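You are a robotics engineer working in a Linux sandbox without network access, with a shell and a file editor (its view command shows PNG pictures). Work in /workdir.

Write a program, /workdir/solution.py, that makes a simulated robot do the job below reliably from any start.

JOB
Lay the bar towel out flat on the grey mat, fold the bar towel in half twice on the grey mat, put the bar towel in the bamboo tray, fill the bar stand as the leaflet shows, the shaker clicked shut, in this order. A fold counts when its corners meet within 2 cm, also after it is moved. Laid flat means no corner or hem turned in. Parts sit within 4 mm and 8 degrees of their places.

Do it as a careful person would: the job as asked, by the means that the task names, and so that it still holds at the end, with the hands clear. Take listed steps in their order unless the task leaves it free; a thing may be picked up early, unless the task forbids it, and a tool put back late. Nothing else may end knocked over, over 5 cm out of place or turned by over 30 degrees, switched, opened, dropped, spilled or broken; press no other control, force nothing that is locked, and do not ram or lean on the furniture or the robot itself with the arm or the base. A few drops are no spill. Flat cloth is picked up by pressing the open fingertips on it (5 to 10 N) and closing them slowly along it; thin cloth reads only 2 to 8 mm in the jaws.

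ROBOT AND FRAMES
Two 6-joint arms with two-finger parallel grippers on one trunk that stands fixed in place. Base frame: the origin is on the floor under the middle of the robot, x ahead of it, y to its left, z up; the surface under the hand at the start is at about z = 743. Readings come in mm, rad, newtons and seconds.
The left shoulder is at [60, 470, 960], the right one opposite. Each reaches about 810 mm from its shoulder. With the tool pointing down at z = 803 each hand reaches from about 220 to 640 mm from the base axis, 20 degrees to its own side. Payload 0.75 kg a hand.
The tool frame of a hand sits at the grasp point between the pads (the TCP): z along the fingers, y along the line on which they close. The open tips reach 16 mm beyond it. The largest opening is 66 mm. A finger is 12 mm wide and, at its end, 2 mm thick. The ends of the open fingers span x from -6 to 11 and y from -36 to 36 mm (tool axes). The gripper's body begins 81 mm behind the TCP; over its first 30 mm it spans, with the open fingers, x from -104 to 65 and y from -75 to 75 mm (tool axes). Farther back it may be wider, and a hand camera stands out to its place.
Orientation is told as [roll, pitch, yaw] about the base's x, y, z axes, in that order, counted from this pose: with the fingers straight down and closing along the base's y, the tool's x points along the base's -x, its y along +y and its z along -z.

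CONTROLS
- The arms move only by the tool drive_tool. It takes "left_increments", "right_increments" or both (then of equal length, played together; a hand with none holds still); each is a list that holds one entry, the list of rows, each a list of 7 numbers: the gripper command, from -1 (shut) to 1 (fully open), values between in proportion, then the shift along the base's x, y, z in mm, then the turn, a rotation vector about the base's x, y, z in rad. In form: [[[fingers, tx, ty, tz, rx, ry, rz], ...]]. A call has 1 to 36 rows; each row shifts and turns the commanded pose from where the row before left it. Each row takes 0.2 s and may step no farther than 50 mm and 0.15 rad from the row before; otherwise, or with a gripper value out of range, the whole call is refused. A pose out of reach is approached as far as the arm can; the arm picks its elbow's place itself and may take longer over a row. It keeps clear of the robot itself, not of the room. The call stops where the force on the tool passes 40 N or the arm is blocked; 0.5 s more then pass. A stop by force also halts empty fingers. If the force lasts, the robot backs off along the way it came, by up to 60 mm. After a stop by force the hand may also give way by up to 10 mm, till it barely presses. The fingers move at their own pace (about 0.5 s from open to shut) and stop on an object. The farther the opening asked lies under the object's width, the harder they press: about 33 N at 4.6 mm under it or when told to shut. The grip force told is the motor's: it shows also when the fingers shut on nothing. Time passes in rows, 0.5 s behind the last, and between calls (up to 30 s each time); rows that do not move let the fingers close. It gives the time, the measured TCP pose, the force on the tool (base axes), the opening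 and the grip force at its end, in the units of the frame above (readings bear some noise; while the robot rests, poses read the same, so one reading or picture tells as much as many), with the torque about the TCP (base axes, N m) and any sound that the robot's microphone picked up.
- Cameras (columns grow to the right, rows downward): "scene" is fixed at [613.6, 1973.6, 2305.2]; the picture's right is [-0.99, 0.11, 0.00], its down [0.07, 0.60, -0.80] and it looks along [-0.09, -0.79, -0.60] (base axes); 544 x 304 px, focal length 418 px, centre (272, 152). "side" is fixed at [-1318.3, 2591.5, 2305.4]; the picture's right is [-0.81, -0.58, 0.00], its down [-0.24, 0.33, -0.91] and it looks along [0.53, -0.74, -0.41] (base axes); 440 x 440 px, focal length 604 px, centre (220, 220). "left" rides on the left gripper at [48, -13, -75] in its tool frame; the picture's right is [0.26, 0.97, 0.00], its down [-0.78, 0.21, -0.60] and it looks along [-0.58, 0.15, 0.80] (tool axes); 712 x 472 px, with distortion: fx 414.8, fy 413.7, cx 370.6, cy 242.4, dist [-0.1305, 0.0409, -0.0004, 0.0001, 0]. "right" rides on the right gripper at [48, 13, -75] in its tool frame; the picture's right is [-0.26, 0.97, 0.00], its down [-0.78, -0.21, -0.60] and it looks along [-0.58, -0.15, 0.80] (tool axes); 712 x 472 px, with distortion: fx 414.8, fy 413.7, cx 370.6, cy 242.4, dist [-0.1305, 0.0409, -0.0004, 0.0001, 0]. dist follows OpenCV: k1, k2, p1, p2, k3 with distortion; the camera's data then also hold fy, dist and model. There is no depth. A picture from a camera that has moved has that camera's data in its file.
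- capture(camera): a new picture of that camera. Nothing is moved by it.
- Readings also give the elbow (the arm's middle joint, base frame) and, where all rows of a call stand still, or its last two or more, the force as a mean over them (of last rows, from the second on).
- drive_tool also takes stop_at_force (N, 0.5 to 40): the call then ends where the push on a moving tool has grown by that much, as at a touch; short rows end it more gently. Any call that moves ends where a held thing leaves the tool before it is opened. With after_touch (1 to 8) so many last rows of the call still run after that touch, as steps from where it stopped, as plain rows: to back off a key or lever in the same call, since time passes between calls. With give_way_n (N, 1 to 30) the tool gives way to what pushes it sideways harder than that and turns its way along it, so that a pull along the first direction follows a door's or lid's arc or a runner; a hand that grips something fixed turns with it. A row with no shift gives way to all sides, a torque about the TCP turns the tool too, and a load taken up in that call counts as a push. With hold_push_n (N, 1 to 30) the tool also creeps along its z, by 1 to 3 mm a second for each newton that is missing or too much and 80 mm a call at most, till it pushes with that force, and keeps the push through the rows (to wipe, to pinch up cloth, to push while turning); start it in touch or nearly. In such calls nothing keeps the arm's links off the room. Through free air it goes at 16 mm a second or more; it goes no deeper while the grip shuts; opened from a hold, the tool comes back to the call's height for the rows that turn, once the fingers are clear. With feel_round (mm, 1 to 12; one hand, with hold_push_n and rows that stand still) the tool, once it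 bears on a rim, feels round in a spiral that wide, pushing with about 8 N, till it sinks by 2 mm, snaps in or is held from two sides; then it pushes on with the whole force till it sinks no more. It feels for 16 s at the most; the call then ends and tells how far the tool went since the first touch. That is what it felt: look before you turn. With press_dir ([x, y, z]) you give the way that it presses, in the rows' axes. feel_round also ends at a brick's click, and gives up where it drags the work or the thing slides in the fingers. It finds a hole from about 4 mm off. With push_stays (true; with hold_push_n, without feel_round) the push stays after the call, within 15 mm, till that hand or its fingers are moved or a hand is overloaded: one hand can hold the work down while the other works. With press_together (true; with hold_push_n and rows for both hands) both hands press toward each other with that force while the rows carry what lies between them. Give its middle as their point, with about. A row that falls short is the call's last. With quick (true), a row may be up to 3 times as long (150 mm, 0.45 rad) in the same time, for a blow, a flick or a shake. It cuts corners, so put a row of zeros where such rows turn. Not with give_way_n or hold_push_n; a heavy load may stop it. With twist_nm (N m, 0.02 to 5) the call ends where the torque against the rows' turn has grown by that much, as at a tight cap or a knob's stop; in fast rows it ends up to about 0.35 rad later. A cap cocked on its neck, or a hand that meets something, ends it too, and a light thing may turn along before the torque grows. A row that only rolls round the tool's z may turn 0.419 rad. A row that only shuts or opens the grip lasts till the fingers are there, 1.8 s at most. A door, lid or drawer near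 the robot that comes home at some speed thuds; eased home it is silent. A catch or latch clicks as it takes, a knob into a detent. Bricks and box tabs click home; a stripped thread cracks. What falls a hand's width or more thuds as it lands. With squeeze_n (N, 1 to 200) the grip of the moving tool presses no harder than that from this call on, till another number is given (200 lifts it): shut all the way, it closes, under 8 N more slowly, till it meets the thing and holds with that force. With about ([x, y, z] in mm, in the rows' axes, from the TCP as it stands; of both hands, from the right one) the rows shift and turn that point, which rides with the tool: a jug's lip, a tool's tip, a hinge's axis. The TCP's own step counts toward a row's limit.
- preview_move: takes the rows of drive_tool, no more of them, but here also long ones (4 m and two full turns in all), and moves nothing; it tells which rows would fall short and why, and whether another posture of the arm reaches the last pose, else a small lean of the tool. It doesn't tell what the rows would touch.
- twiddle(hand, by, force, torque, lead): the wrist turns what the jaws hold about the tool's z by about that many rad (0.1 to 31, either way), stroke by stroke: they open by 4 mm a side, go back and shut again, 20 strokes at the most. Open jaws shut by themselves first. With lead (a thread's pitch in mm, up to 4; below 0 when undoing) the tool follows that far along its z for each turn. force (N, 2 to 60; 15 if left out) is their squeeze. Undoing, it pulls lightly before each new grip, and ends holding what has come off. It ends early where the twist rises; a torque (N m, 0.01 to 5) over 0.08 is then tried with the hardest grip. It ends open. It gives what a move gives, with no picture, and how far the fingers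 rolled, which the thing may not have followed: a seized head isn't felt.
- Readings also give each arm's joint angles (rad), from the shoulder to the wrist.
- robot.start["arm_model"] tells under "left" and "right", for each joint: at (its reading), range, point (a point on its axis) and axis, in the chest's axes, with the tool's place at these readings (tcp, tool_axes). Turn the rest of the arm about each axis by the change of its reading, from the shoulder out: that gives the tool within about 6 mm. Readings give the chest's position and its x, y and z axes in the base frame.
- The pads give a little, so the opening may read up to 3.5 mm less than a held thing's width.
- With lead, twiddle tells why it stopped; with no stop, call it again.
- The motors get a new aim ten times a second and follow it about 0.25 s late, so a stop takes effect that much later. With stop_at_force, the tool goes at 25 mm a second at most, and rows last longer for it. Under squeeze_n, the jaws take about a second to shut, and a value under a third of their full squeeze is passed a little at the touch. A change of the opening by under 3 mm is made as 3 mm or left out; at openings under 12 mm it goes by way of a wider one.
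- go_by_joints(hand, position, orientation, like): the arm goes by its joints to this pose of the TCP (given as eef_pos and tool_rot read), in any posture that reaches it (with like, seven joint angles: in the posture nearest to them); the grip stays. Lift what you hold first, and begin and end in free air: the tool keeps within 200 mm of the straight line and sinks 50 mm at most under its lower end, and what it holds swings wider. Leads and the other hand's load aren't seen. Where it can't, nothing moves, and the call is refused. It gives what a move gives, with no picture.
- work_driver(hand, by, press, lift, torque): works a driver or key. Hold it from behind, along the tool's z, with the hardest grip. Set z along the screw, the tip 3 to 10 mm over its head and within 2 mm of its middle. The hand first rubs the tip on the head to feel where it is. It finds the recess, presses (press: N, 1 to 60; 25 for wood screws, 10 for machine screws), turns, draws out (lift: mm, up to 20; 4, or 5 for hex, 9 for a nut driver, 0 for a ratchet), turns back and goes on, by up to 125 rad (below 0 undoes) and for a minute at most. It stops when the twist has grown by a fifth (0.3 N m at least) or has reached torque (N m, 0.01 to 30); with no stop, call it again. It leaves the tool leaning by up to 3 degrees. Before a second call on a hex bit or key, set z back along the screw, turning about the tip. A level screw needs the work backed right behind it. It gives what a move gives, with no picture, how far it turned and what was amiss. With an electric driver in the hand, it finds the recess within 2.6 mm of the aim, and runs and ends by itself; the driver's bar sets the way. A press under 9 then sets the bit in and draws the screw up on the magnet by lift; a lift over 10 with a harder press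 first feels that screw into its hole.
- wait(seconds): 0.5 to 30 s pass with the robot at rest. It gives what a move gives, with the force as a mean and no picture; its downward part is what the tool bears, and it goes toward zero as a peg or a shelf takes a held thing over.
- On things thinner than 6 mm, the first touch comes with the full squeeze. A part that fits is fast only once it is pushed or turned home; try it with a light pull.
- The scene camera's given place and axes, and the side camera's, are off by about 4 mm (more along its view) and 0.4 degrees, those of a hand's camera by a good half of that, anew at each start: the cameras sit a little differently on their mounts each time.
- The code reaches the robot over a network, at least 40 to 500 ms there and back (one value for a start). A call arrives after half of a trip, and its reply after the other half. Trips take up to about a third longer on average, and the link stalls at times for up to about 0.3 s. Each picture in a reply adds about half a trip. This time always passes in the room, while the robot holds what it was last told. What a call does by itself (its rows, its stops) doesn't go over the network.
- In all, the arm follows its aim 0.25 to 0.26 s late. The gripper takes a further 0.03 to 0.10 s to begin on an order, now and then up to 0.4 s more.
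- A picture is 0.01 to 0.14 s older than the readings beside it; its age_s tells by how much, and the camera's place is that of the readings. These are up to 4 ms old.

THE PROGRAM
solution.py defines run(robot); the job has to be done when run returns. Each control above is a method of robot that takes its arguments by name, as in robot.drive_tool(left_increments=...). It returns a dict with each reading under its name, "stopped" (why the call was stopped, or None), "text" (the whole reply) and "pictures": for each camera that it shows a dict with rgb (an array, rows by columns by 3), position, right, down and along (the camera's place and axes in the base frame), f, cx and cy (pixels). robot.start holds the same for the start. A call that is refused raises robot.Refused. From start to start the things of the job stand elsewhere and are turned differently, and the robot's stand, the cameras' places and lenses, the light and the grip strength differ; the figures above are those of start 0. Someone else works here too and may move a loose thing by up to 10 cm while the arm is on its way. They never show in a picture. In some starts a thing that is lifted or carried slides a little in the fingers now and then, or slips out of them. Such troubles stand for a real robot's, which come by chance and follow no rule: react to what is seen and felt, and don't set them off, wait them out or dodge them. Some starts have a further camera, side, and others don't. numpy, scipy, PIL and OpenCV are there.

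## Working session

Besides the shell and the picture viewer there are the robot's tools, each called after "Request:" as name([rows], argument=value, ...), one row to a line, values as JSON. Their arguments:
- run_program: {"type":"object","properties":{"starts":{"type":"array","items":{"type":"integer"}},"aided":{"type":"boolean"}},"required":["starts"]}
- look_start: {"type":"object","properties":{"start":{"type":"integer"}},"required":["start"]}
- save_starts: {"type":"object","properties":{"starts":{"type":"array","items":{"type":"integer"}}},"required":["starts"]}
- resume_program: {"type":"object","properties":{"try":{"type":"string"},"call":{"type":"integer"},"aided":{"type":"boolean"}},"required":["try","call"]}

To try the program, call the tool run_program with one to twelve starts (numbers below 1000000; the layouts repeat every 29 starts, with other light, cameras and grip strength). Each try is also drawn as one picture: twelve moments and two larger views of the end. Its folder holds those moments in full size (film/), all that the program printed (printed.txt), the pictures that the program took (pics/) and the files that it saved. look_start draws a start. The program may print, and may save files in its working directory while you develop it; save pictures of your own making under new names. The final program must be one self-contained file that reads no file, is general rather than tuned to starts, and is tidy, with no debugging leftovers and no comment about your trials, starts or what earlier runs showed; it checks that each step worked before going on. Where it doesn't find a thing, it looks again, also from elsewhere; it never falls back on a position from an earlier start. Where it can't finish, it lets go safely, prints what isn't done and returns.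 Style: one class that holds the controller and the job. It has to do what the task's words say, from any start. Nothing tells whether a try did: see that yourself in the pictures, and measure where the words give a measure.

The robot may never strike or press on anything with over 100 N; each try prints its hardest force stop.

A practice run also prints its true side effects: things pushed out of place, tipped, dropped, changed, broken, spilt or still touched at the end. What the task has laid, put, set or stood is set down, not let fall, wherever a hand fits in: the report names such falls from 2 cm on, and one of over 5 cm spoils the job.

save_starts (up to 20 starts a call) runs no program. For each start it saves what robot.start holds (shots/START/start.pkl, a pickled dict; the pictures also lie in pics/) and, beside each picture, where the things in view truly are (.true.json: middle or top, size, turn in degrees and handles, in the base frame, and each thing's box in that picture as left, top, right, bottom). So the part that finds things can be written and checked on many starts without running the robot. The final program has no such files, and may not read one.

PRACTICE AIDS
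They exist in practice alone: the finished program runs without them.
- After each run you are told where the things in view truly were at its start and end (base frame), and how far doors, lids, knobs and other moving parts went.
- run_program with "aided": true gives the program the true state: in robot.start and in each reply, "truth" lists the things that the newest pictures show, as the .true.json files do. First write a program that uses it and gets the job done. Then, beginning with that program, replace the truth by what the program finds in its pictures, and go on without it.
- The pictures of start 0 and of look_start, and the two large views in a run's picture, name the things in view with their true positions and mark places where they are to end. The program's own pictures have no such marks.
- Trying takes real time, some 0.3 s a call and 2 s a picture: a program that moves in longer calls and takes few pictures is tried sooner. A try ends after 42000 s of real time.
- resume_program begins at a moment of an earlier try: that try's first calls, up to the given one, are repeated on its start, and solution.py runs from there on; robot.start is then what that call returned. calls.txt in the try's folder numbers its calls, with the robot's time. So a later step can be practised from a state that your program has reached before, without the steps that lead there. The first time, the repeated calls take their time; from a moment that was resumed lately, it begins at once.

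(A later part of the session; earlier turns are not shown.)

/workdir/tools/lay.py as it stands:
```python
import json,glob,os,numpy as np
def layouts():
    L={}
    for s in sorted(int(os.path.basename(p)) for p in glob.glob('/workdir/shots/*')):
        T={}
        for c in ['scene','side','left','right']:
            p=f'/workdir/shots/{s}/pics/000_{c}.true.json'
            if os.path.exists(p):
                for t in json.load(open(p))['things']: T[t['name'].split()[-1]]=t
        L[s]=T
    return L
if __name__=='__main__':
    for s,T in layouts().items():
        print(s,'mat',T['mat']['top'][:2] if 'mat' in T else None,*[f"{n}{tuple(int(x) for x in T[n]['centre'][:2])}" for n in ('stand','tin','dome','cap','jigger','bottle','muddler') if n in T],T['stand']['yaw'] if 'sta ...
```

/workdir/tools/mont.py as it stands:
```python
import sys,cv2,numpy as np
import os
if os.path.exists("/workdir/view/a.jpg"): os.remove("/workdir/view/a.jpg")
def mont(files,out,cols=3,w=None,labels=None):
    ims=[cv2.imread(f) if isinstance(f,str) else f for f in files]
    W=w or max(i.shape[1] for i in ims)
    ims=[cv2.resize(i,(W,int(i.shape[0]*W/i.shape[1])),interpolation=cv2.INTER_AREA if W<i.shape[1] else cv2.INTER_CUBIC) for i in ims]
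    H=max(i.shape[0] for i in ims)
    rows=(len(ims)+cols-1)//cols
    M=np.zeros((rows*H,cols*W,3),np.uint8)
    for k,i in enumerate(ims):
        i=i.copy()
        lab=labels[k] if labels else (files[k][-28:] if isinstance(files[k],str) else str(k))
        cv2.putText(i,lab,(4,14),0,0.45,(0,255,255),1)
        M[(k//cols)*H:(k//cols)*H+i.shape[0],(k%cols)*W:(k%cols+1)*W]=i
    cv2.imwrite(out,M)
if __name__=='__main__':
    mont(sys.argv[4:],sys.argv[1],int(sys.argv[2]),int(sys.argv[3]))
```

Request:
run_program(starts=[20,21,22,23,24,25,26,27,28,290])

```text
start 20: the program ran to its end; ended at 900 s after 483 calls; force stops 0; side effects: none; picture: runs/125_start20/film.png
truly, at the start (base frame, mm): bar towel middle [630.0, -371.0, 761.0], its own corners [[670.0, -429.0, 742.0], [727.0, -360.0, 743.0], [671.0, -287.0, 741.0], [605.0, -482.0, 741.0]], 22% lying open; grey mat top [406.0, 20.0, 743.0], turned -90.0 degrees; towel tray top [348.0, -400.0, 746.0], turned -93.0 degrees; bamboo bar stand middle [522.0, 415.0, 755.0], turned -106.0 degrees; gold shaker tin middle [298.0, 554.0, 790.0], turned 94.0 degrees; gold jigger middle [344.0, 344.0, 777.0], turned -56.0 degrees; small bitters bottle middle [280.0, 350.0, 785.0], turned 176.0 degrees; wooden muddler middle [255.0, 420.0, 802.0], turned -92.0 degrees; gold strainer dome middle [382.0, 464.0, 764.0], turned 152.0 degrees; gold shaker cap middle [418.0, 376.0, 751.0], turned -2.0 degrees; bamboo tray middle [348.0, -400.0, 751.0], turned -93.0 degrees
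truly, at the end (base frame, mm): bar towel middle [351.0, -417.0, 750.0], its own corners [[415.0, -330.0, 749.0], [415.0, -330.0, 755.0], [422.0, -330.0, 758.0], [422.0, -336.0, 758.0]], 27% lying open; grey mat top [406.0, 20.0, 743.0], turned -90.0 degrees; towel tray top [348.0, -409.0, 746.0], turned -92.0 degrees; bamboo bar stand middle [522.0, 415.0, 755.0], turned -106.0 degrees; gold shaker tin middle [542.0, 487.0, 798.0], turned 45.0 degrees; gold jigger middle [525.0, 423.0, 785.0], turned 34.0 degrees; small bitters bottle middle [511.0, 374.0, 793.0], turned -102.0 degrees; wooden muddler middle [498.0, 330.0, 810.0], turned 178.0 degrees; gold strainer dome middle [542.0, 487.0, 865.0], turned 150.0 degrees; gold shaker cap middle [542.0, 487.0, 887.0], turned 12.0 degrees; bamboo tray middle [348.0, -409.0, 751.0], turned -92.0 degrees; leaflet middle [734.0, 347.0, 873.0], turned -97.0 degrees

start 21: the program ran to its end; ended at 715 s after 419 calls; force stops 0; side effects: none; picture: runs/125_start21/film.png
truly, at the start (base frame, mm): bar towel middle [638.0, -422.0, 758.0], its own corners [[634.0, -499.0, 741.0], [728.0, -485.0, 761.0], [714.0, -353.0, 741.0], [564.0, -474.0, 741.0]], 21% lying open; grey mat top [406.0, -80.0, 743.0], turned -90.0 degrees; towel tray top [344.0, -462.0, 746.0], turned -92.0 degrees; bamboo bar stand middle [552.0, 329.0, 755.0], turned -89.0 degrees; gold shaker tin middle [356.0, 273.0, 790.0], turned -148.0 degrees; gold jigger middle [251.0, 228.0, 777.0], turned 20.0 degrees; small bitters bottle middle [445.0, 259.0, 785.0], turned 85.0 degrees; wooden muddler middle [259.0, 347.0, 802.0], turned -128.0 degrees; gold strainer dome middle [299.0, 441.0, 764.0], turned 76.0 degrees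; gold shaker cap middle [449.0, 440.0, 751.0], turned -168.0 degrees; bamboo tray middle [344.0, -462.0, 751.0], turned -92.0 degrees; leaflet middle [776.0, 146.0, 873.0], turned -91.0 degrees
truly, at the end (base frame, mm): bar towel middle [352.0, -464.0, 750.0], its own corners [[420.0, -379.0, 747.0], [418.0, -384.0, 756.0], [415.0, -371.0, 764.0], [414.0, -390.0, 767.0]], 26% lying open; grey mat top [406.0, -80.0, 743.0], turned -90.0 degrees; towel tray top [343.0, -465.0, 746.0], turned -92.0 degrees; bamboo bar stand middle [552.0, 330.0, 755.0], turned -89.0 degrees; gold shaker tin middle [552.0, 404.0, 798.0], turned -129.0 degrees; small bitters bottle middle [553.0, 285.0, 793.0], turned -89.0 degrees; wooden muddler middle [555.0, 240.0, 810.0], turned 173.0 degrees; gold strainer dome middle [552.0, 404.0, 865.0], turned 45.0 degrees; gold shaker cap middle [552.0, 404.0, 887.0], turned 159.0 degrees; bamboo tray middle [343.0, -465.0, 751.0], turned -92.0 degrees

start 22: the program ran to its end; ended at 766 s after 466 calls; force stops 0; side effects: none; picture: runs/125_start22/film.png
truly, at the start (base frame, mm): bar towel middle [631.0, -414.0, 764.0], its own corners [[668.0, -466.0, 752.0], [713.0, -377.0, 744.0], [644.0, -353.0, 767.0], [596.0, -511.0, 741.0]], 19% lying open; grey mat top [406.0, -30.0, 743.0], turned -90.0 degrees; towel tray top [341.0, -419.0, 746.0], turned -84.0 degrees; bamboo bar stand middle [494.0, 427.0, 755.0], turned -121.0 degrees; gold shaker tin middle [333.0, 460.0, 790.0], turned 7.0 degrees; gold jigger middle [297.0, 233.0, 777.0], turned -41.0 degrees; small bitters bottle middle [241.0, 493.0, 785.0], turned 174.0 degrees; wooden muddler middle [255.0, 415.0, 802.0], turned -86.0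 degrees; gold strainer dome middle [304.0, 326.0, 764.0], turned 112.0 degrees; gold shaker cap middle [391.0, 257.0, 751.0], turned -77.0 degrees; bamboo tray middle [341.0, -419.0, 751.0], turned -84.0 degrees
truly, at the end (base frame, mm): bar towel middle [339.0, -422.0, 749.0], its own corners [[399.0, -327.0, 748.0], [398.0, -330.0, 747.0], [398.0, -333.0, 752.0], [395.0, -326.0, 752.0]], 26% lying open; grey mat top [406.0, -30.0, 743.0], turned -90.0 degrees; towel tray top [340.0, -419.0, 746.0], turned -84.0 degrees; bamboo bar stand middle [494.0, 427.0, 755.0], turned -121.0 degrees; gold shaker tin middle [533.0, 490.0, 798.0], turned 10.0 degrees; gold jigger middle [500.0, 433.0, 785.0], turned 58.0 degrees; small bitters bottle middle [473.0, 389.0, 793.0], turned -121.0 degrees; wooden muddler middle [448.0, 351.0, 810.0], turned -16.0 degrees; gold strainer dome middle [533.0, 490.0, 865.0], turned 123.0 degrees; gold shaker cap middle [533.0, 490.0, 887.0], turned -15.0 degrees; bamboo tray middle [340.0, -419.0, 751.0], turned -84.0 degrees; leaflet middle [719.0, 276.0, 873.0], turned -93.0 degrees

start 23: the program ran to its end; ended at 8466 s after 3642 calls; force stops 0; side effects: none; picture: runs/125_start23/film.png
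truly, at the start (base frame, mm): bar towel middle [568.0, -402.0, 760.0], its own corners [[593.0, -457.0, 741.0], [676.0, -412.0, 755.0], [660.0, -382.0, 750.0], [489.0, -493.0, 741.0]], 22% lying open; grey mat top [356.0, -30.0, 743.0], turned -90.0 degrees; towel tray top [301.0, -419.0, 746.0], turned -92.0 degrees; bamboo bar stand middle [413.0, 334.0, 755.0], turned -97.0 degrees; gold shaker tin middle [220.0, 500.0, 790.0], turned -17.0 degrees; gold jigger middle [260.0, 338.0, 777.0], turned 36.0 degrees; small bitters bottle middle [206.0, 253.0, 785.0], turned -46.0 degrees; wooden muddler middle [310.0, 414.0, 802.0], turned -87.0 degrees; gold strainer dome middle [529.0, 311.0, 764.0], turned -112.0 degrees; gold shaker cap middle [276.0, 215.0, 751.0], turned 121.0 degrees; bamboo tray middle [301.0, -419.0, 751.0], turned -92.0 degrees
truly, at the end (base frame, mm): bar towel middle [367.0, -94.0, 748.0], its own corners [[268.0, 107.0, 747.0], [522.0, 37.0, 744.0], [444.0, -127.0, 749.0], [306.0, -224.0, 761.0]], 75% lying open; grey mat top [356.0, -30.0, 743.0], turned -90.0 degrees; towel tray top [301.0, -419.0, 746.0], turned -92.0 degrees; bamboo bar stand middle [413.0, 334.0, 755.0], turned -97.0 degrees; gold shaker tin middle [220.0, 500.0, 790.0], turned -17.0 degrees; gold jigger middle [260.0, 338.0, 777.0], turned 36.0 degrees; small bitters bottle middle [206.0, 253.0, 785.0], turned -46.0 degrees; wooden muddler middle [310.0, 414.0, 802.0], turned -87.0 degrees; gold strainer dome middle [529.0, 311.0, 764.0], turned -112.0 degrees; gold shaker cap middle [276.0, 215.0, 751.0], turned 121.0 degrees; bamboo tray middle [301.0, -419.0, 751.0], turned -92.0 degrees; leaflet middle [709.0, 295.0, 873.0], turned -89.0 degrees
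Not done: the towel is not folded and in the tray, and the bar stand is not filled, because the towel does not lie flat.

start 24: the program ran to its end; ended at 702 s after 468 calls; force stops 0; side effects: none; picture: runs/125_start24/film.png
truly, at the start (base frame, mm): bar towel middle [634.0, -328.0, 759.0], its own corners [[637.0, -403.0, 741.0], [741.0, -377.0, 753.0], [743.0, -311.0, 741.0], [525.0, -392.0, 741.0]], 22% lying open; grey mat top [456.0, -30.0, 743.0], turned -90.0 degrees; towel tray top [397.0, -408.0, 746.0], turned -88.0 degrees; bamboo bar stand middle [548.0, 391.0, 755.0], turned 86.0 degrees; gold shaker tin middle [387.0, 311.0, 790.0], turned -27.0 degrees; gold jigger middle [293.0, 257.0, 777.0], turned -65.0 degrees; small bitters bottle middle [402.0, 473.0, 785.0], turned 133.0 degrees; wooden muddler middle [350.0, 413.0, 802.0], turned -71.0 degrees; gold strainer dome middle [386.0, 224.0, 764.0], turned -6.0 degrees; gold shaker cap middle [618.0, 236.0, 751.0], turned -26.0 degrees; bamboo tray middle [397.0, -408.0, 751.0], turned -88.0 degrees
truly, at the end (base frame, mm): bar towel middle [401.0, -415.0, 750.0], its own corners [[460.0, -321.0, 748.0], [459.0, -324.0, 747.0], [459.0, -322.0, 752.0], [460.0, -320.0, 750.0]], 26% lying open; grey mat top [456.0, -30.0, 743.0], turned -90.0 degrees; towel tray top [397.0, -408.0, 746.0], turned -88.0 degrees; bamboo bar stand middle [548.0, 391.0, 755.0], turned 86.0 degrees; gold shaker tin middle [544.0, 317.0, 798.0], turned -14.0 degrees; gold jigger middle [547.0, 383.0, 785.0], turned -119.0 degrees; small bitters bottle middle [551.0, 434.0, 793.0], turned 86.0 degrees; wooden muddler middle [554.0, 480.0, 810.0], turned 19.0 degrees; gold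 strainer dome middle [544.0, 317.0, 865.0], turned 15.0 degrees; gold shaker cap middle [544.0, 317.0, 887.0], turned -88.0 degrees; bamboo tray middle [397.0, -408.0, 751.0], turned -88.0 degrees

start 25: the program ran to its end; ended at 731 s after 439 calls; force stops 0; side effects: none; picture: runs/125_start25/film.png
truly, at the start (base frame, mm): bar towel middle [639.0, -472.0, 761.0], its own corners [[679.0, -528.0, 741.0], [739.0, -476.0, 741.0], [736.0, -483.0, 783.0], [557.0, -556.0, 741.0]], 22% lying open; grey mat top [456.0, -30.0, 743.0], turned -90.0 degrees; towel tray top [387.0, -461.0, 746.0], turned -96.0 degrees; bamboo bar stand middle [622.0, 312.0, 755.0], turned 100.0 degrees; gold shaker tin middle [319.0, 497.0, 790.0], turned 68.0 degrees; gold jigger middle [323.0, 312.0, 777.0], turned 29.0 degrees; small bitters bottle middle [398.0, 406.0, 785.0], turned 91.0 degrees; wooden muddler middle [474.0, 429.0, 802.0], turned -66.0 degrees; gold strainer dome middle [436.0, 327.0, 764.0], turned -121.0 degrees; gold shaker cap middle [316.0, 241.0, 751.0], turned 71.0 degrees; bamboo tray middle [387.0, -461.0, 751.0], turned -96.0 degrees
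truly, at the end (base frame, mm): bar towel middle [383.0, -463.0, 750.0], its own corners [[453.0, -377.0, 749.0], [453.0, -376.0, 747.0], [453.0, -379.0, 753.0], [452.0, -377.0, 750.0]], 26% lying open; grey mat top [456.0, -30.0, 743.0], turned -90.0 degrees; towel tray top [387.0, -461.0, 746.0], turned -96.0 degrees; bamboo bar stand middle [621.0, 312.0, 755.0], turned 100.0 degrees; gold shaker tin middle [635.0, 239.0, 798.0], turned 39.0 degrees; gold jigger middle [624.0, 304.0, 785.0], turned -9.0 degrees; small bitters bottle middle [614.0, 354.0, 793.0], turned 99.0 degrees; wooden muddler middle [606.0, 399.0, 810.0], turned -126.0 degrees; gold strainer dome middle [635.0, 239.0, 865.0], turned 161.0 degrees; gold shaker cap middle [635.0, 239.0, 887.0], turned 11.0 degrees; bamboo tray middle [387.0, -461.0, 751.0], turned -96.0 degrees

start 26: the program ran to its end; ended at 769 s after 450 calls; force stops 0; side effects: none; picture: runs/125_start26/film.png
truly, at the start (base frame, mm): bar towel middle [583.0, -332.0, 757.0], its own corners [[587.0, -361.0, 742.0], [672.0, -291.0, 741.0], [683.0, -330.0, 771.0], [513.0, -438.0, 741.0]], 24% lying open; grey mat top [406.0, 20.0, 743.0], turned -90.0 degrees; towel tray top [355.0, -390.0, 746.0], turned -89.0 degrees; bamboo bar stand middle [499.0, 367.0, 755.0], turned -88.0 degrees; gold shaker tin middle [595.0, 367.0, 790.0], turned 167.0 degrees; gold jigger middle [338.0, 327.0, 777.0], turned -5.0 degrees; small bitters bottle middle [266.0, 292.0, 785.0], turned 110.0 degrees; wooden muddler middle [271.0, 447.0, 802.0], turned -72.0 degrees; gold strainer dome middle [369.0, 509.0, 764.0], turned 104.0 degrees; gold shaker cap middle [242.0, 544.0, 751.0], turned 141.0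 degrees; bamboo tray middle [355.0, -390.0, 751.0], turned -89.0 degrees; leaflet middle [756.0, 345.0, 873.0], turned -93.0 degrees
truly, at the end (base frame, mm): bar towel middle [356.0, -391.0, 749.0], its own corners [[414.0, -297.0, 748.0], [412.0, -297.0, 747.0], [416.0, -305.0, 752.0], [416.0, -297.0, 750.0]], 27% lying open; grey mat top [406.0, 20.0, 743.0], turned -90.0 degrees; towel tray top [355.0, -395.0, 746.0], turned -88.0 degrees; bamboo bar stand middle [498.0, 367.0, 755.0], turned -89.0 degrees; gold shaker tin middle [497.0, 441.0, 798.0], turned 177.0 degrees; gold jigger middle [498.0, 374.0, 785.0], turned 90.0 degrees; small bitters bottle middle [499.0, 323.0, 793.0], turned -88.0 degrees; wooden muddler middle [500.0, 277.0, 810.0], turned -143.0 degrees; gold strainer dome middle [497.0, 441.0, 865.0], turned 94.0 degrees; gold shaker cap middle [497.0, 441.0, 887.0], turned -10.0 degrees; bamboo tray middle [355.0, -395.0, 751.0], turned -88.0 degrees

start 27: the program ran to its end; ended at 737 s after 456 calls; force stops 0; side effects: none; picture: runs/125_start27/film.png
truly, at the start (base frame, mm): bar towel middle [675.0, -385.0, 763.0], its own corners [[684.0, -454.0, 741.0], [767.0, -410.0, 741.0], [673.0, -338.0, 749.0], [566.0, -418.0, 741.0]], 18% lying open; grey mat top [456.0, -30.0, 743.0], turned -90.0 degrees; towel tray top [388.0, -416.0, 746.0], turned -87.0 degrees; bamboo bar stand middle [588.0, 288.0, 755.0], turned 174.0 degrees; gold shaker tin middle [561.0, 410.0, 790.0], turned -69.0 degrees; gold jigger middle [268.0, 340.0, 777.0], turned -138.0 degrees; small bitters bottle middle [458.0, 463.0, 785.0], turned 46.0 degrees; wooden muddler middle [296.0, 410.0, 802.0], turned -82.0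 degrees; gold strainer dome middle [363.0, 240.0, 764.0], turned -176.0 degrees; gold shaker cap middle [482.0, 381.0, 751.0], turned 90.0 degrees; bamboo tray middle [388.0, -416.0, 751.0], turned -87.0 degrees
truly, at the end (base frame, mm): bar towel middle [387.0, -422.0, 750.0], its own corners [[444.0, -328.0, 749.0], [443.0, -330.0, 747.0], [443.0, -330.0, 752.0], [441.0, -322.0, 749.0]], 26% lying open; grey mat top [456.0, -30.0, 743.0], turned -90.0 degrees; towel tray top [388.0, -416.0, 746.0], turned -87.0 degrees; bamboo bar stand middle [588.0, 288.0, 755.0], turned 174.0 degrees; gold shaker tin middle [663.0, 281.0, 798.0], turned -78.0 degrees; gold jigger middle [597.0, 287.0, 785.0], turned 170.0 degrees; small bitters bottle middle [545.0, 292.0, 793.0], turned 172.0 degrees; wooden muddler middle [501.0, 297.0, 810.0], turned -83.0 degrees; gold strainer dome middle [663.0, 281.0, 865.0], turned -167.0 degrees; gold shaker cap middle [663.0, 281.0, 887.0], turned -16.0 degrees; bamboo tray middle [388.0, -416.0, 751.0], turned -87.0 degrees

start 28: the program ran to its end; ended at 1136 s after 540 calls; force stops 0; side effects: none; picture: runs/125_start28/film.png
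truly, at the start (base frame, mm): bar towel middle [645.0, -415.0, 763.0], its own corners [[697.0, -470.0, 744.0], [743.0, -400.0, 741.0], [672.0, -352.0, 777.0], [599.0, -512.0, 741.0]], 19% lying open; grey mat top [456.0, -30.0, 743.0], turned -90.0 degrees; towel tray top [369.0, -432.0, 746.0], turned -90.0 degrees; bamboo bar stand middle [639.0, 357.0, 755.0], turned 101.0 degrees; gold shaker tin middle [515.0, 344.0, 790.0], turned -74.0 degrees; gold jigger middle [291.0, 331.0, 777.0], turned 54.0 degrees; small bitters bottle middle [341.0, 462.0, 785.0], turned 74.0 degrees; wooden muddler middle [410.0, 386.0, 802.0], turned -125.0 degrees; gold strainer dome middle [408.0, 265.0, 764.0], turned -71.0 degrees; gold shaker cap middle [332.0, 402.0, 751.0], turned 48.0 degrees; bamboo tray middle [369.0, -432.0, 751.0], turned -90.0 degrees
truly, at the end (base frame, mm): bar towel middle [370.0, -435.0, 750.0], its own corners [[426.0, -343.0, 748.0], [425.0, -345.0, 749.0], [436.0, -342.0, 754.0], [438.0, -356.0, 757.0]], 27% lying open; grey mat top [456.0, -30.0, 743.0], turned -90.0 degrees; towel tray top [369.0, -437.0, 746.0], turned -90.0 degrees; bamboo bar stand middle [639.0, 357.0, 755.0], turned 101.0 degrees; gold shaker tin middle [654.0, 283.0, 798.0], turned -115.0 degrees; gold jigger middle [291.0, 331.0, 777.0], turned 55.0 degrees; small bitters bottle middle [341.0, 462.0, 785.0], turned 74.0 degrees; wooden muddler middle [410.0, 386.0, 802.0], turned -125.0 degrees; gold strainer dome middle [654.0, 283.0, 865.0], turned -99.0 degrees; gold shaker cap middle [332.0, 402.0, 751.0], turned 48.0 degrees; bamboo tray middle [369.0, -437.0, 751.0], turned -90.0 degrees
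Not done: the bar stand is not filled, because the left hand is at the end of its reach.

start 290: the program ran to its end; ended at 716 s after 444 calls; force stops 0; side effects: none; picture: runs/125_start290/film.png
truly, at the start (base frame, mm): bar towel middle [674.0, -397.0, 763.0], its own corners [[721.0, -451.0, 752.0], [776.0, -385.0, 743.0], [745.0, -347.0, 758.0], [612.0, -490.0, 741.0]], 19% lying open; grey mat top [456.0, -30.0, 743.0], turned -90.0 degrees; towel tray top [392.0, -413.0, 746.0], turned -86.0 degrees; bamboo bar stand middle [597.0, 416.0, 755.0], turned 65.0 degrees; gold shaker tin middle [389.0, 514.0, 790.0], turned -4.0 degrees; gold jigger middle [357.0, 265.0, 777.0], turned -46.0 degrees; small bitters bottle middle [382.0, 429.0, 785.0], turned 95.0 degrees; wooden muddler middle [327.0, 443.0, 802.0], turned -121.0 degrees; gold strainer dome middle [447.0, 260.0, 764.0], turned -162.0 degrees; gold shaker cap middle [418.0, 361.0, 751.0], turned 12.0 degrees
truly, at the end (base frame, mm): bar towel middle [389.0, -415.0, 750.0], its own corners [[450.0, -322.0, 749.0], [449.0, -323.0, 747.0], [447.0, -324.0, 752.0], [448.0, -323.0, 750.0]], 26% lying open; grey mat top [456.0, -30.0, 743.0], turned -90.0 degrees; towel tray top [392.0, -413.0, 746.0], turned -86.0 degrees; bamboo bar stand middle [597.0, 416.0, 755.0], turned 65.0 degrees; gold shaker tin middle [567.0, 349.0, 798.0], turned -15.0 degrees; gold jigger middle [594.0, 407.0, 785.0], turned -126.0 degrees; small bitters bottle middle [616.0, 456.0, 793.0], turned 63.0 degrees; wooden muddler middle [635.0, 498.0, 810.0], turned -72.0 degrees; gold strainer dome middle [567.0, 349.0, 865.0], turned -142.0 degrees; bamboo tray middle [392.0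, -413.0, 751.0], turned -86.0 degrees
```

```bash
cd /workdir; ls runs/125_start23 | head; ls runs/125_start23/pics | wc -l; sed -n 55,175p runs/125_start23/calls.txt | cut -c1-150; cat tools/pu.py
```

```text
calls.txt
film
film.png
pics
printed.txt
solution.py
1238
55 75.1 s drive_tool
56 75.4 s capture
57 79.2 s drive_tool
58 79.4 s capture
59 81.5 s drive_tool
60 81.7 s capture
61 84.7 s drive_tool
62 84.9 s capture
63 99.1 s drive_tool
64 99.4 s capture
65 105.0 s drive_tool
66 105.2 s capture
67 105.6 s capture
68 107.5 s drive_tool
69 107.7 s capture
70 111.0 s drive_tool
71 111.2 s capture
72 114.1 s drive_tool
73 116.8 s drive_tool
74 118.0 s drive_tool
75 118.9 s drive_tool
76 123.6 s drive_tool
77 124.7 s drive_tool
78 127.5 s drive_tool
79 131.8 s drive_tool
80 136.3 s drive_tool
81 138.3 s drive_tool
82 140.7 s drive_tool
83 140.9 s capture
84 143.4 s drive_tool
85 145.9 s drive_tool
86 149.8 s drive_tool
87 154.3 s drive_tool
88 157.0 s drive_tool
89 159.5 s drive_tool
90 159.7 s capture
91 162.6 s drive_tool
92 164.7 s drive_tool
93 168.6 s drive_tool
94 173.2 s drive_tool
95 175.8 s drive_tool
96 178.7 s drive_tool
97 178.9 s capture
98 181.0 s drive_tool
99 181.2 s capture
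100 182.8 s drive_tool
101 183.9 s drive_tool
102 184.8 s drive_tool
103 192.5 s drive_tool
104 193.6 s drive_tool
105 194.6 s drive_tool
106 195.5 s drive_tool
107 198.5 s drive_tool
108 199.9 s drive_tool
109 207.7 s drive_tool
110 209.0 s drive_tool
111 210.8 s drive_tool
112 212.7 s drive_tool
113 212.9 s capture
114 214.9 s drive_tool
115 215.1 s capture
116 217.5 s drive_tool
117 218.6 s drive_tool
118 219.5 s drive_tool
119 223.0 s drive_tool
120 224.1 s drive_tool
121 227.1 s drive_tool
122 228.8 s drive_tool
123 230.1 s drive_tool
124 231.6 s drive_tool
125 234.9 s drive_tool
126 236.5 s drive_tool
127 239.6 s drive_tool
128 243.9 s drive_tool
129 245.8 s drive_tool
130 246.9 s drive_tool
131 248.7 s drive_tool
132 250.4 s drive_tool
133 252.5 s drive_tool
134 254.7 s drive_tool
135 255.0 s capture
136 255.3 s capture
137 257.2 s drive_tool
138 257.5 s capture
139 258.6 s drive_tool
140 258.8 s capture
141 261.7 s drive_tool
142 267.1 s drive_tool
143 268.3 s drive_tool
144 269.2 s drive_tool
145 278.8 s drive_tool
146 280.4 s drive_tool
147 281.3 s drive_tool
148 286.6 s drive_tool
149 288.5 s drive_tool
150 292.9 s drive_tool
151 294.8 s drive_tool
152 297.3 s drive_tool
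153 297.6 s capture
154 300.0 s drive_tool
155 302.6 s drive_tool
156 306.6 s drive_tool
157 311.1 s drive_tool
158 313.7 s drive_tool
159 316.3 s drive_tool
160 316.5 s capture
161 319.2 s drive_tool
162 321.4 s drive_tool
163 325.3 s drive_tool
164 329.9 s drive_tool
165 332.4 s drive_tool
166 335.2 s drive_tool
167 335.4 s capture
168 337.4 s drive_tool
169 337.6 s capture
170 339.9 s drive_tool
171 341.1 s drive_tool
172 342.0 s drive_tool
173 344.9 s drive_tool
174 346.5 s drive_tool
175 347.6 s drive_tool
# pu.py cols width run_S:n[,n..] : pictures of an unaided run (pics numbering)
import sys,glob,cv2; sys.path[:0]=['/workdir/tools']
from mont import mont
ims=[];L=[]
for a in sys.argv[3:]:
    r,ns=a.split(':'); r=r.replace('_','_start')
    for n in ns.split(','):
        for f in glob.glob(f'/workdir/runs/{r}/pics/{int(n):03d}_*.png'):
            ims.append(cv2.imread(f)[::-1,::-1].copy()); L.append(f.split('start')[1][:-4])
mont(ims,'/workdir/view/a.jpg',int(sys.argv[1]),int(sys.argv[2]),L)
```

View /workdir/runs/125_start23/film.png

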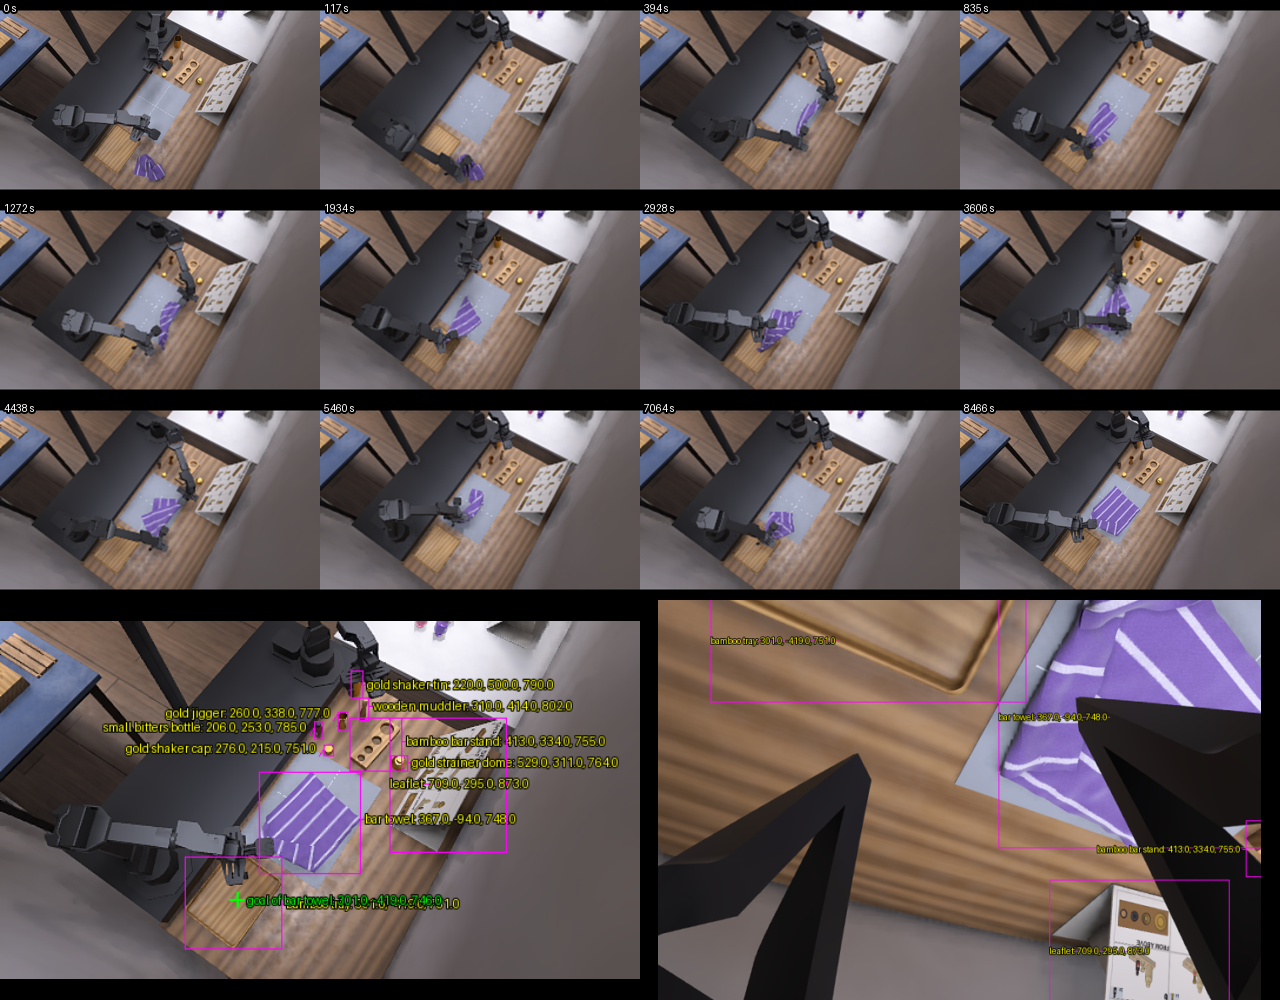

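View /workdir/runs/125_start21/film.png

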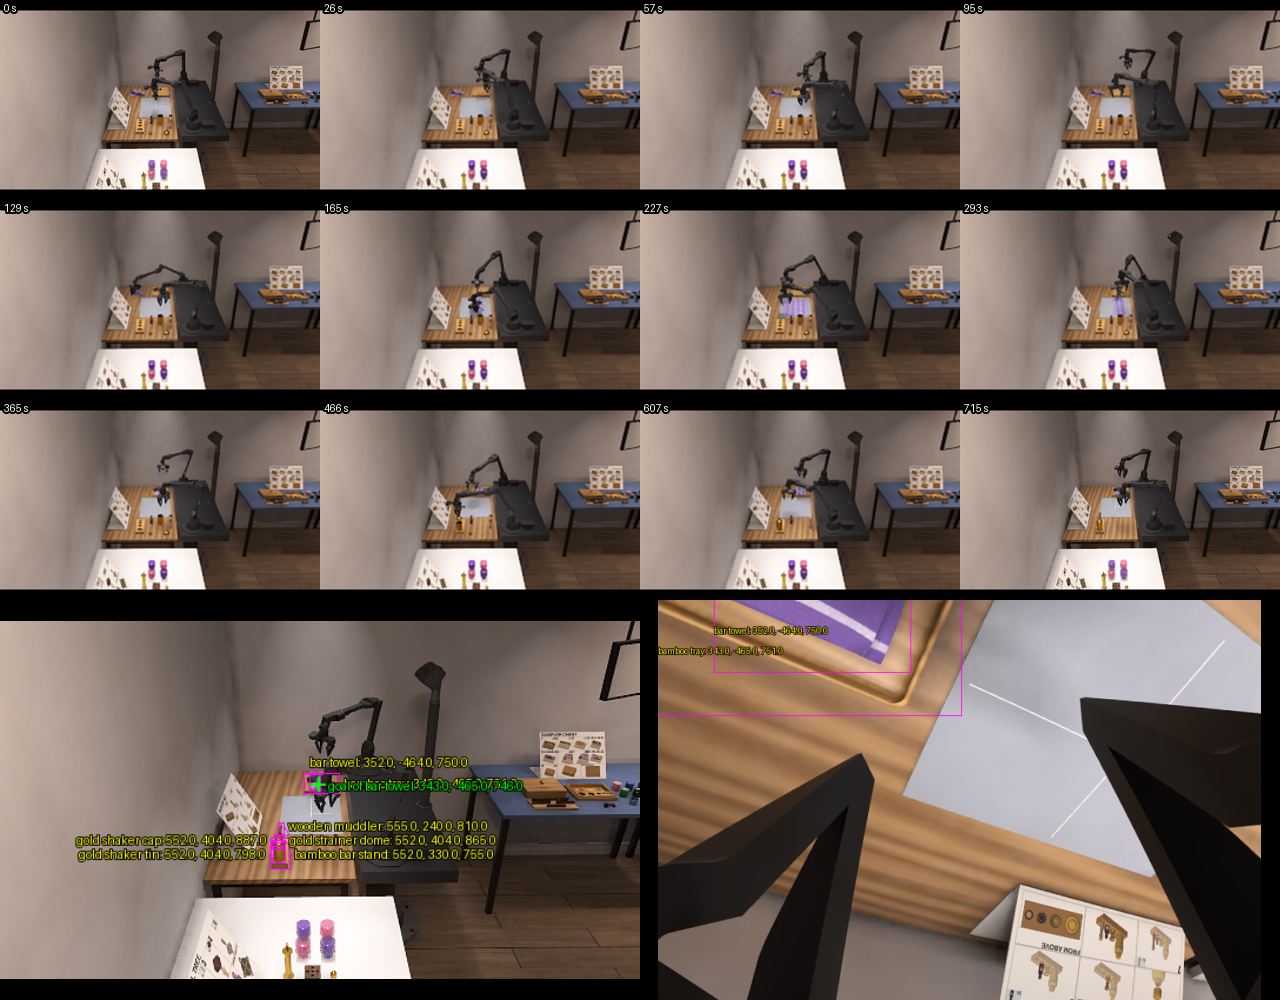

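```bash
cd /workdir && ls runs/125_start23/pics | grep png | sed -n 36,70p | tr '\n' ' '; echo; cat dev/dry.py | head -80
```

```text
080_left.png 081_right.png 083_right.png 086_right.png 1005_left.png 1006_right.png 1008_right.png 1010_right.png 1023_left.png 102_left.png 1030_left.png 1038_left.png 1045_left.png 1047_left.png 1059_right.png 1061_right.png 1082_left.png 1083_right.png 1085_right.png 1087_right.png 1101_left.png 1108_left.png 1110_left.png 111_left.png 1123_right.png 1125_right.png 1138_right.png 1145_left.png 1146_right.png 1150_left.png 1151_right.png 1153_right.png 1156_right.png 1169_left.png 1176_left.png 
from rig import *
class Dry(Off):
    def __init__(s,f='/workdir/runs/018_start0',mat=None):
        super().__init__(f); s.inset={}; s.stand=None; s.parts={}; s.now=dict(s.now,stopped=None); s.dice=np.random.default_rng(0)
        if mat: s.mat=at_height(mat,743)
        s.q={h:s.reach(h,s.resting_pose(h)) for h in HANDS}; s.rows=0
    def joints(s,h): return s.q[h]
    def gap(s,h): return max(3,s.opening[h])
    def force(s,h): return np.zeros(3)
    def say(s,*a): pass
    def follow(s,tracks,**o):
        for h,t in tracks.items():
            d=np.abs(np.diff(np.r_[[s.q[h]],t],axis=0)).max()
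            if d>0.45: print('jump',h,round(d,2),s.pose(h)[0])
            s.q[h]=t[-1]
        s.rows+=len(t)
    def drive(s,steps,openings=None,**o):
        for h,t in steps.items():
            p,R=s.pose(h); q=s.reach(h,(p+t[:,:3].sum(0),R),s.q[h])
            if q is None: print('edge',h,p+t[:,:3].sum(0))
            else: s.q[h]=q
            if openings and h in openings: s.opening[h]=np.broadcast_to(openings[h],len(t))[-1]
MATS=([456,-30],[456,20],[406,-80],[406,20])
```

```bash
cd /workdir && ls runs/125_start23/pics | grep png | sort -n | sed -n 36,90p | tr '\n' ' '; echo; cat dev/rig.py; cat dev/full.py; cat dev/bar2.py; cat dev/towel.py
```

```text
080_left.png 081_right.png 083_right.png 086_right.png 102_left.png 111_left.png 120_left.png 122_left.png 138_right.png 140_right.png 163_left.png 164_right.png 167_right.png 169_right.png 184_left.png 192_left.png 200_left.png 202_left.png 216_right.png 219_right.png 232_right.png 240_left.png 241_right.png 243_right.png 245_right.png 259_left.png 267_left.png 275_left.png 282_left.png 284_left.png 300_right.png 302_right.png 316_right.png 323_left.png 324_right.png 326_right.png 328_right.png 344_left.png 347_left.png 360_right.png 362_right.png 385_left.png 386_right.png 388_right.png 390_right.png 404_left.png 411_left.png 418_left.png 426_left.png 433_left.png 442_left.png 443_right.png 445_right.png 447_right.png 461_left.png 
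import os
os.environ['OMP_NUM_THREADS']='1'; os.environ['OPENBLAS_NUM_THREADS']='1'
import sys,pickle,time,traceback,re,glob
from job import *
cv2.setNumThreads(1)
np.set_printoptions(precision=1,suppress=True,linewidth=220)
def mine(b,p): return (np.array(p,float)-b.truth['grey mat']['top'])@turn(-b.mat_yaw*UP)+b.mat
class Tap:
    def __init__(s,robot,rig): s._r=robot; s._g=rig; s.start=robot.start; s.Refused=robot.Refused
    def __getattr__(s,n):
        def f(**k):
            t=time.time(); o=getattr(s._r,n)(**k); g=s._g; g.n+=1
            if n!='capture': pickle.dump((g.n,n,k,{a:b for a,b in o.items() if a not in('truth','pictures','text')}),open('calls.pkl','ab'))
            if o.get('truth'): g.truth.update({x['name']:x for x in o['truth']})
            if n!='capture' and 'time' in o:
                hs=[h for h in HANDS if h+'_increments' in k]
                snd=[l for l in o['text'].split('\n') if re.search('sound|heard|click|thud|short|felt|feel',l)]
                print(g.n,n,{a:b for a,b in k.items() if 'incr' not in a},'t',o['time'],'real',round(time.time()-t),*[(h[0],len(k[h+'_increments'][0]),o[h+'_eef_pos'],o[h+'_contact_force'],o[h+'_finger_gap']) for h in hs],o['stopped'] or '',snd or '',file=g.calls,flush=True)
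            return o
        return f
class Rig(Bartender):
    def __init__(s,robot,state=None):
        s.n=0; s.truth={x['name']:x for x in robot.start.get('truth',[])}
        s.out=open('out.txt','w'); s.calls=open('moves.txt','w'); os.makedirs('v',exist_ok=True)
        s.start_no=int(re.search(r'start(\d+)',os.getcwd()).group(1))
        if state:
            s.__dict__.update(pickle.load(open(state,'rb'))); s.robot=Tap(robot,s); s.now=robot.start if 'left_eef_pos' in robot.start else s.now
        else: super().__init__(Tap(robot,s))
        pickle.dump((s.n,'start',{},{a:b for a,b in s.now.items() if a not in('truth','pictures','text')}),open('calls.pkl','wb'))
    def say(s,*a): print(f'[{s.n}]',*[np.round(x,2) if isinstance(x,float) else x for x in a],file=s.out,flush=True)
    def state(s): return {k:v for k,v in s.__dict__.items() if k not in('robot','out','calls')}
    def mark(s,name):
        pickle.dump(s.state(),open(f'state_{s.n}_{name}.pkl','wb')); s.say('MARK',name,'t',s.now.get('time'))
    def look(s,hand):
        v=super().look(hand); w={k:x for k,x in v.items() if k!='rgb'}; w['png']=cv2.imencode('.jpg',v['rgb'][...,::-1],[1,97,cv2.IMWRITE_JPEG_SAMPLING_FACTOR,cv2.IMWRITE_JPEG_SAMPLING_FACTOR_444])[1]; w['truth']=dict(s.truth)
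        pickle.dump(w,open(f'v/{s.n:04d}_{hand}.pkl','wb')); v['n']=s.n; return v
    def corners(s): return mine(s,s.truth['bar towel']['own_corners'])
    def tw(s):
        t=s.truth.get('bar towel')
        if t: s.say('   TRUE',np.round(s.corners()-s.mat).astype(int).tolist(),t['lies_open'],t['top_z'],{k:v for k,v in t.items() if k not in('name','centre','corners','own_corners','lies_open','top_z','box')} or '')
def loadv(f):
    v=pickle.load(open(f,'rb')); v['rgb']=cv2.imdecode(v['png'],1)[...,::-1].copy(); v['file']=f; v['n']=int(os.path.basename(f)[:4]); return v
class Off(Bartender):
    def __init__(s,f):
        if os.path.isdir(f): f=sorted(glob.glob(f+'/state_*.pkl'),key=os.path.getmtime)[-1]
        s.__dict__.update(pickle.load(open(f,'rb')))
    def say(s,*a): print(*a)
    def tw(s): pass
    def mark(s,n): pass
def _tr(s,name): return [t for n,t in s.truth.items() if n.endswith(name)][0]
def _foot(s,name):
    t=_tr(s,name); return mine(s,t['centre'])-PROFILES[name][-1,0]/2*UP
def _off(s,name,foot):
    try: return foot-_foot(s,name)
    except Exception: return ''
for c in (Rig,Off): c.tr=_tr; c.foot=_foot; c.off=_off
def calls(d):
    f=open(d+'/calls.pkl','rb'); o=[]
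    while True:
        try: o.append(pickle.load(f))
        except EOFError: return o
Off.corners=Rig.corners
import sys; sys.path.insert(0,'/workdir/dev')
from ex import *
import job
job.TOWEL_TRIES=3; job.SPREAD_TRIES=10
def main(b):
    b.calibrate(); b.say(b.survey_bar()); b.find_tray(); b.mark('cal')
    try: b.put_towel_away(); b.say('DONE')
    except Trouble as e: b.say('TOWEL FAILED',e)
    b.mark('bar'); b.fill_stand(); b.say('BAR DONE'); b.clear_hands()
run=go(main)
import sys; sys.path.insert(0,'/workdir/dev')
from ex import *
def main(b):
    b.calibrate(); b.mark('cal'); b.fill_stand()
    b.say('DONE',(b.tr('bottle')['yaw']-b.tr('stand')['yaw']+180)%360-180)
run=go(main)
import sys; sys.path.insert(0,'/workdir/dev')
from ex import *
import job
job.TOWEL_TRIES=1; job.SPREAD_TRIES=7
def main(b):
    b.calibrate(); b.say(b.survey_bar()); b.find_tray(); b.mark('cal')
    try: b.put_towel_away(); b.say('DONE')
    except Trouble as e: b.say('TOWEL FAILED',e)
run=go(main)
```

```bash
cd /workdir && python3 tools/pu.py 4 400 125_23:163,164,240,241,323,324,385,386,442,443,120,138; python3 tools/lay.py 2>/dev/null | head -30
```

```text
0 mat [456.0, -30.0] stand(597, 416) tin(389, 514) dome(447, 260) cap(418, 361) jigger(357, 265) bottle(382, 429) muddler(327, 443) 65.0 95.0
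1 mat [456.0, -30.0] stand(540, 317) tin(551, 453) dome(380, 490) cap(298, 353) jigger(271, 284) bottle(371, 284) muddler(351, 413) -4.0 106.0
2 mat [456.0, 20.0] stand(585, 359) tin(473, 456) dome(332, 303) cap(343, 389) jigger(283, 460) bottle(424, 367) muddler(399, 477) -103.0 -136.0
3 mat [456.0, -30.0] stand(557, 428) tin(366, 462) dome(438, 319) cap(544, 309) jigger(291, 447) bottle(355, 279) muddler(297, 386) -5.0 -124.0
4 mat [406.0, 20.0] stand(532, 439) tin(321, 516) dome(423, 384) cap(534, 273) jigger(304, 293) bottle(261, 349) muddler(323, 364) -79.0 -117.0
5 mat [456.0, -30.0] stand(605, 335) tin(467, 451) dome(499, 337) cap(308, 390) jigger(337, 256) bottle(395, 447) muddler(410, 381) 99.0 121.0
6 mat [406.0, 20.0] stand(582, 407) tin(344, 326) dome(389, 539) cap(480, 283) jigger(258, 311) bottle(446, 416) muddler(310, 413) -80.0 11.0
7 mat [406.0, -30.0] stand(560, 375) tin(309, 459) dome(362, 344) cap(275, 307) jigger(305, 235) bottle(520, 221) muddler(285, 357) -62.0 57.0
8 mat [456.0, -30.0] stand(592, 238) tin(385, 305) dome(325, 478) cap(478, 338) jigger(288, 280) bottle(445, 404) muddler(355, 376) -8.0 -172.0
9 mat [456.0, -30.0] stand(623, 327) tin(477, 483) dome(427, 388) cap(484, 257) jigger(407, 300) bottle(298, 330) muddler(306, 410) -71.0 -141.0
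10 mat [456.0, -30.0] stand(593, 341) tin(478, 426) dome(440, 265) cap(333, 210) jigger(294, 503) bottle(360, 346) muddler(344, 284) -101.0 105.0
11 mat [456.0, -30.0] stand(594, 351) tin(416, 327) dome(419, 497) cap(416, 228) jigger(312, 456) bottle(401, 407) muddler(285, 332) -60.0 -33.0
12 mat [406.0, 20.0] stand(589, 363) tin(474, 308) dome(389, 466) cap(304, 512) jigger(275, 578) bottle(359, 334) muddler(289, 446) -87.0 52.0
13 mat [456.0, 20.0] stand(582, 377) tin(398, 517) dome(404, 315) cap(319, 321) jigger(259, 232) bottle(332, 388) muddler(344, 451) 119.0 -63.0
14 mat [456.0, -30.0] stand(602, 329) tin(352, 472) dome(453, 393) cap(294, 359) jigger(411, 286) bottle(337, 249) muddler(358, 394) 58.0 -60.0
15 mat [406.0, -80.0] stand(551, 321) tin(409, 382) dome(340, 218) jigger(336, 318) bottle(276, 428) muddler(407, 236) -87.0 -103.0
16 mat [456.0, -30.0] stand(570, 348) tin(422, 498) dome(305, 320) cap(438, 417) jigger(288, 229) bottle(410, 276) muddler(383, 361) -85.0 -48.0
17 mat [406.0, -30.0] stand(532, 350) tin(287, 490) dome(379, 497) cap(394, 255) jigger(262, 321) bottle(359, 367) muddler(225, 385) -72.0 -136.0
18 mat [456.0, -30.0] stand(605, 379) tin(408, 406) dome(477, 312) cap(290, 464) jigger(378, 308) bottle(387, 232) muddler(298, 314) -107.0 80.0
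19 mat [456.0, -30.0] stand(569, 314) tin(406, 412) dome(424, 258) cap(333, 317) jigger(331, 254) bottle(531, 510) muddler(314, 373) 117.0 -176.0
```

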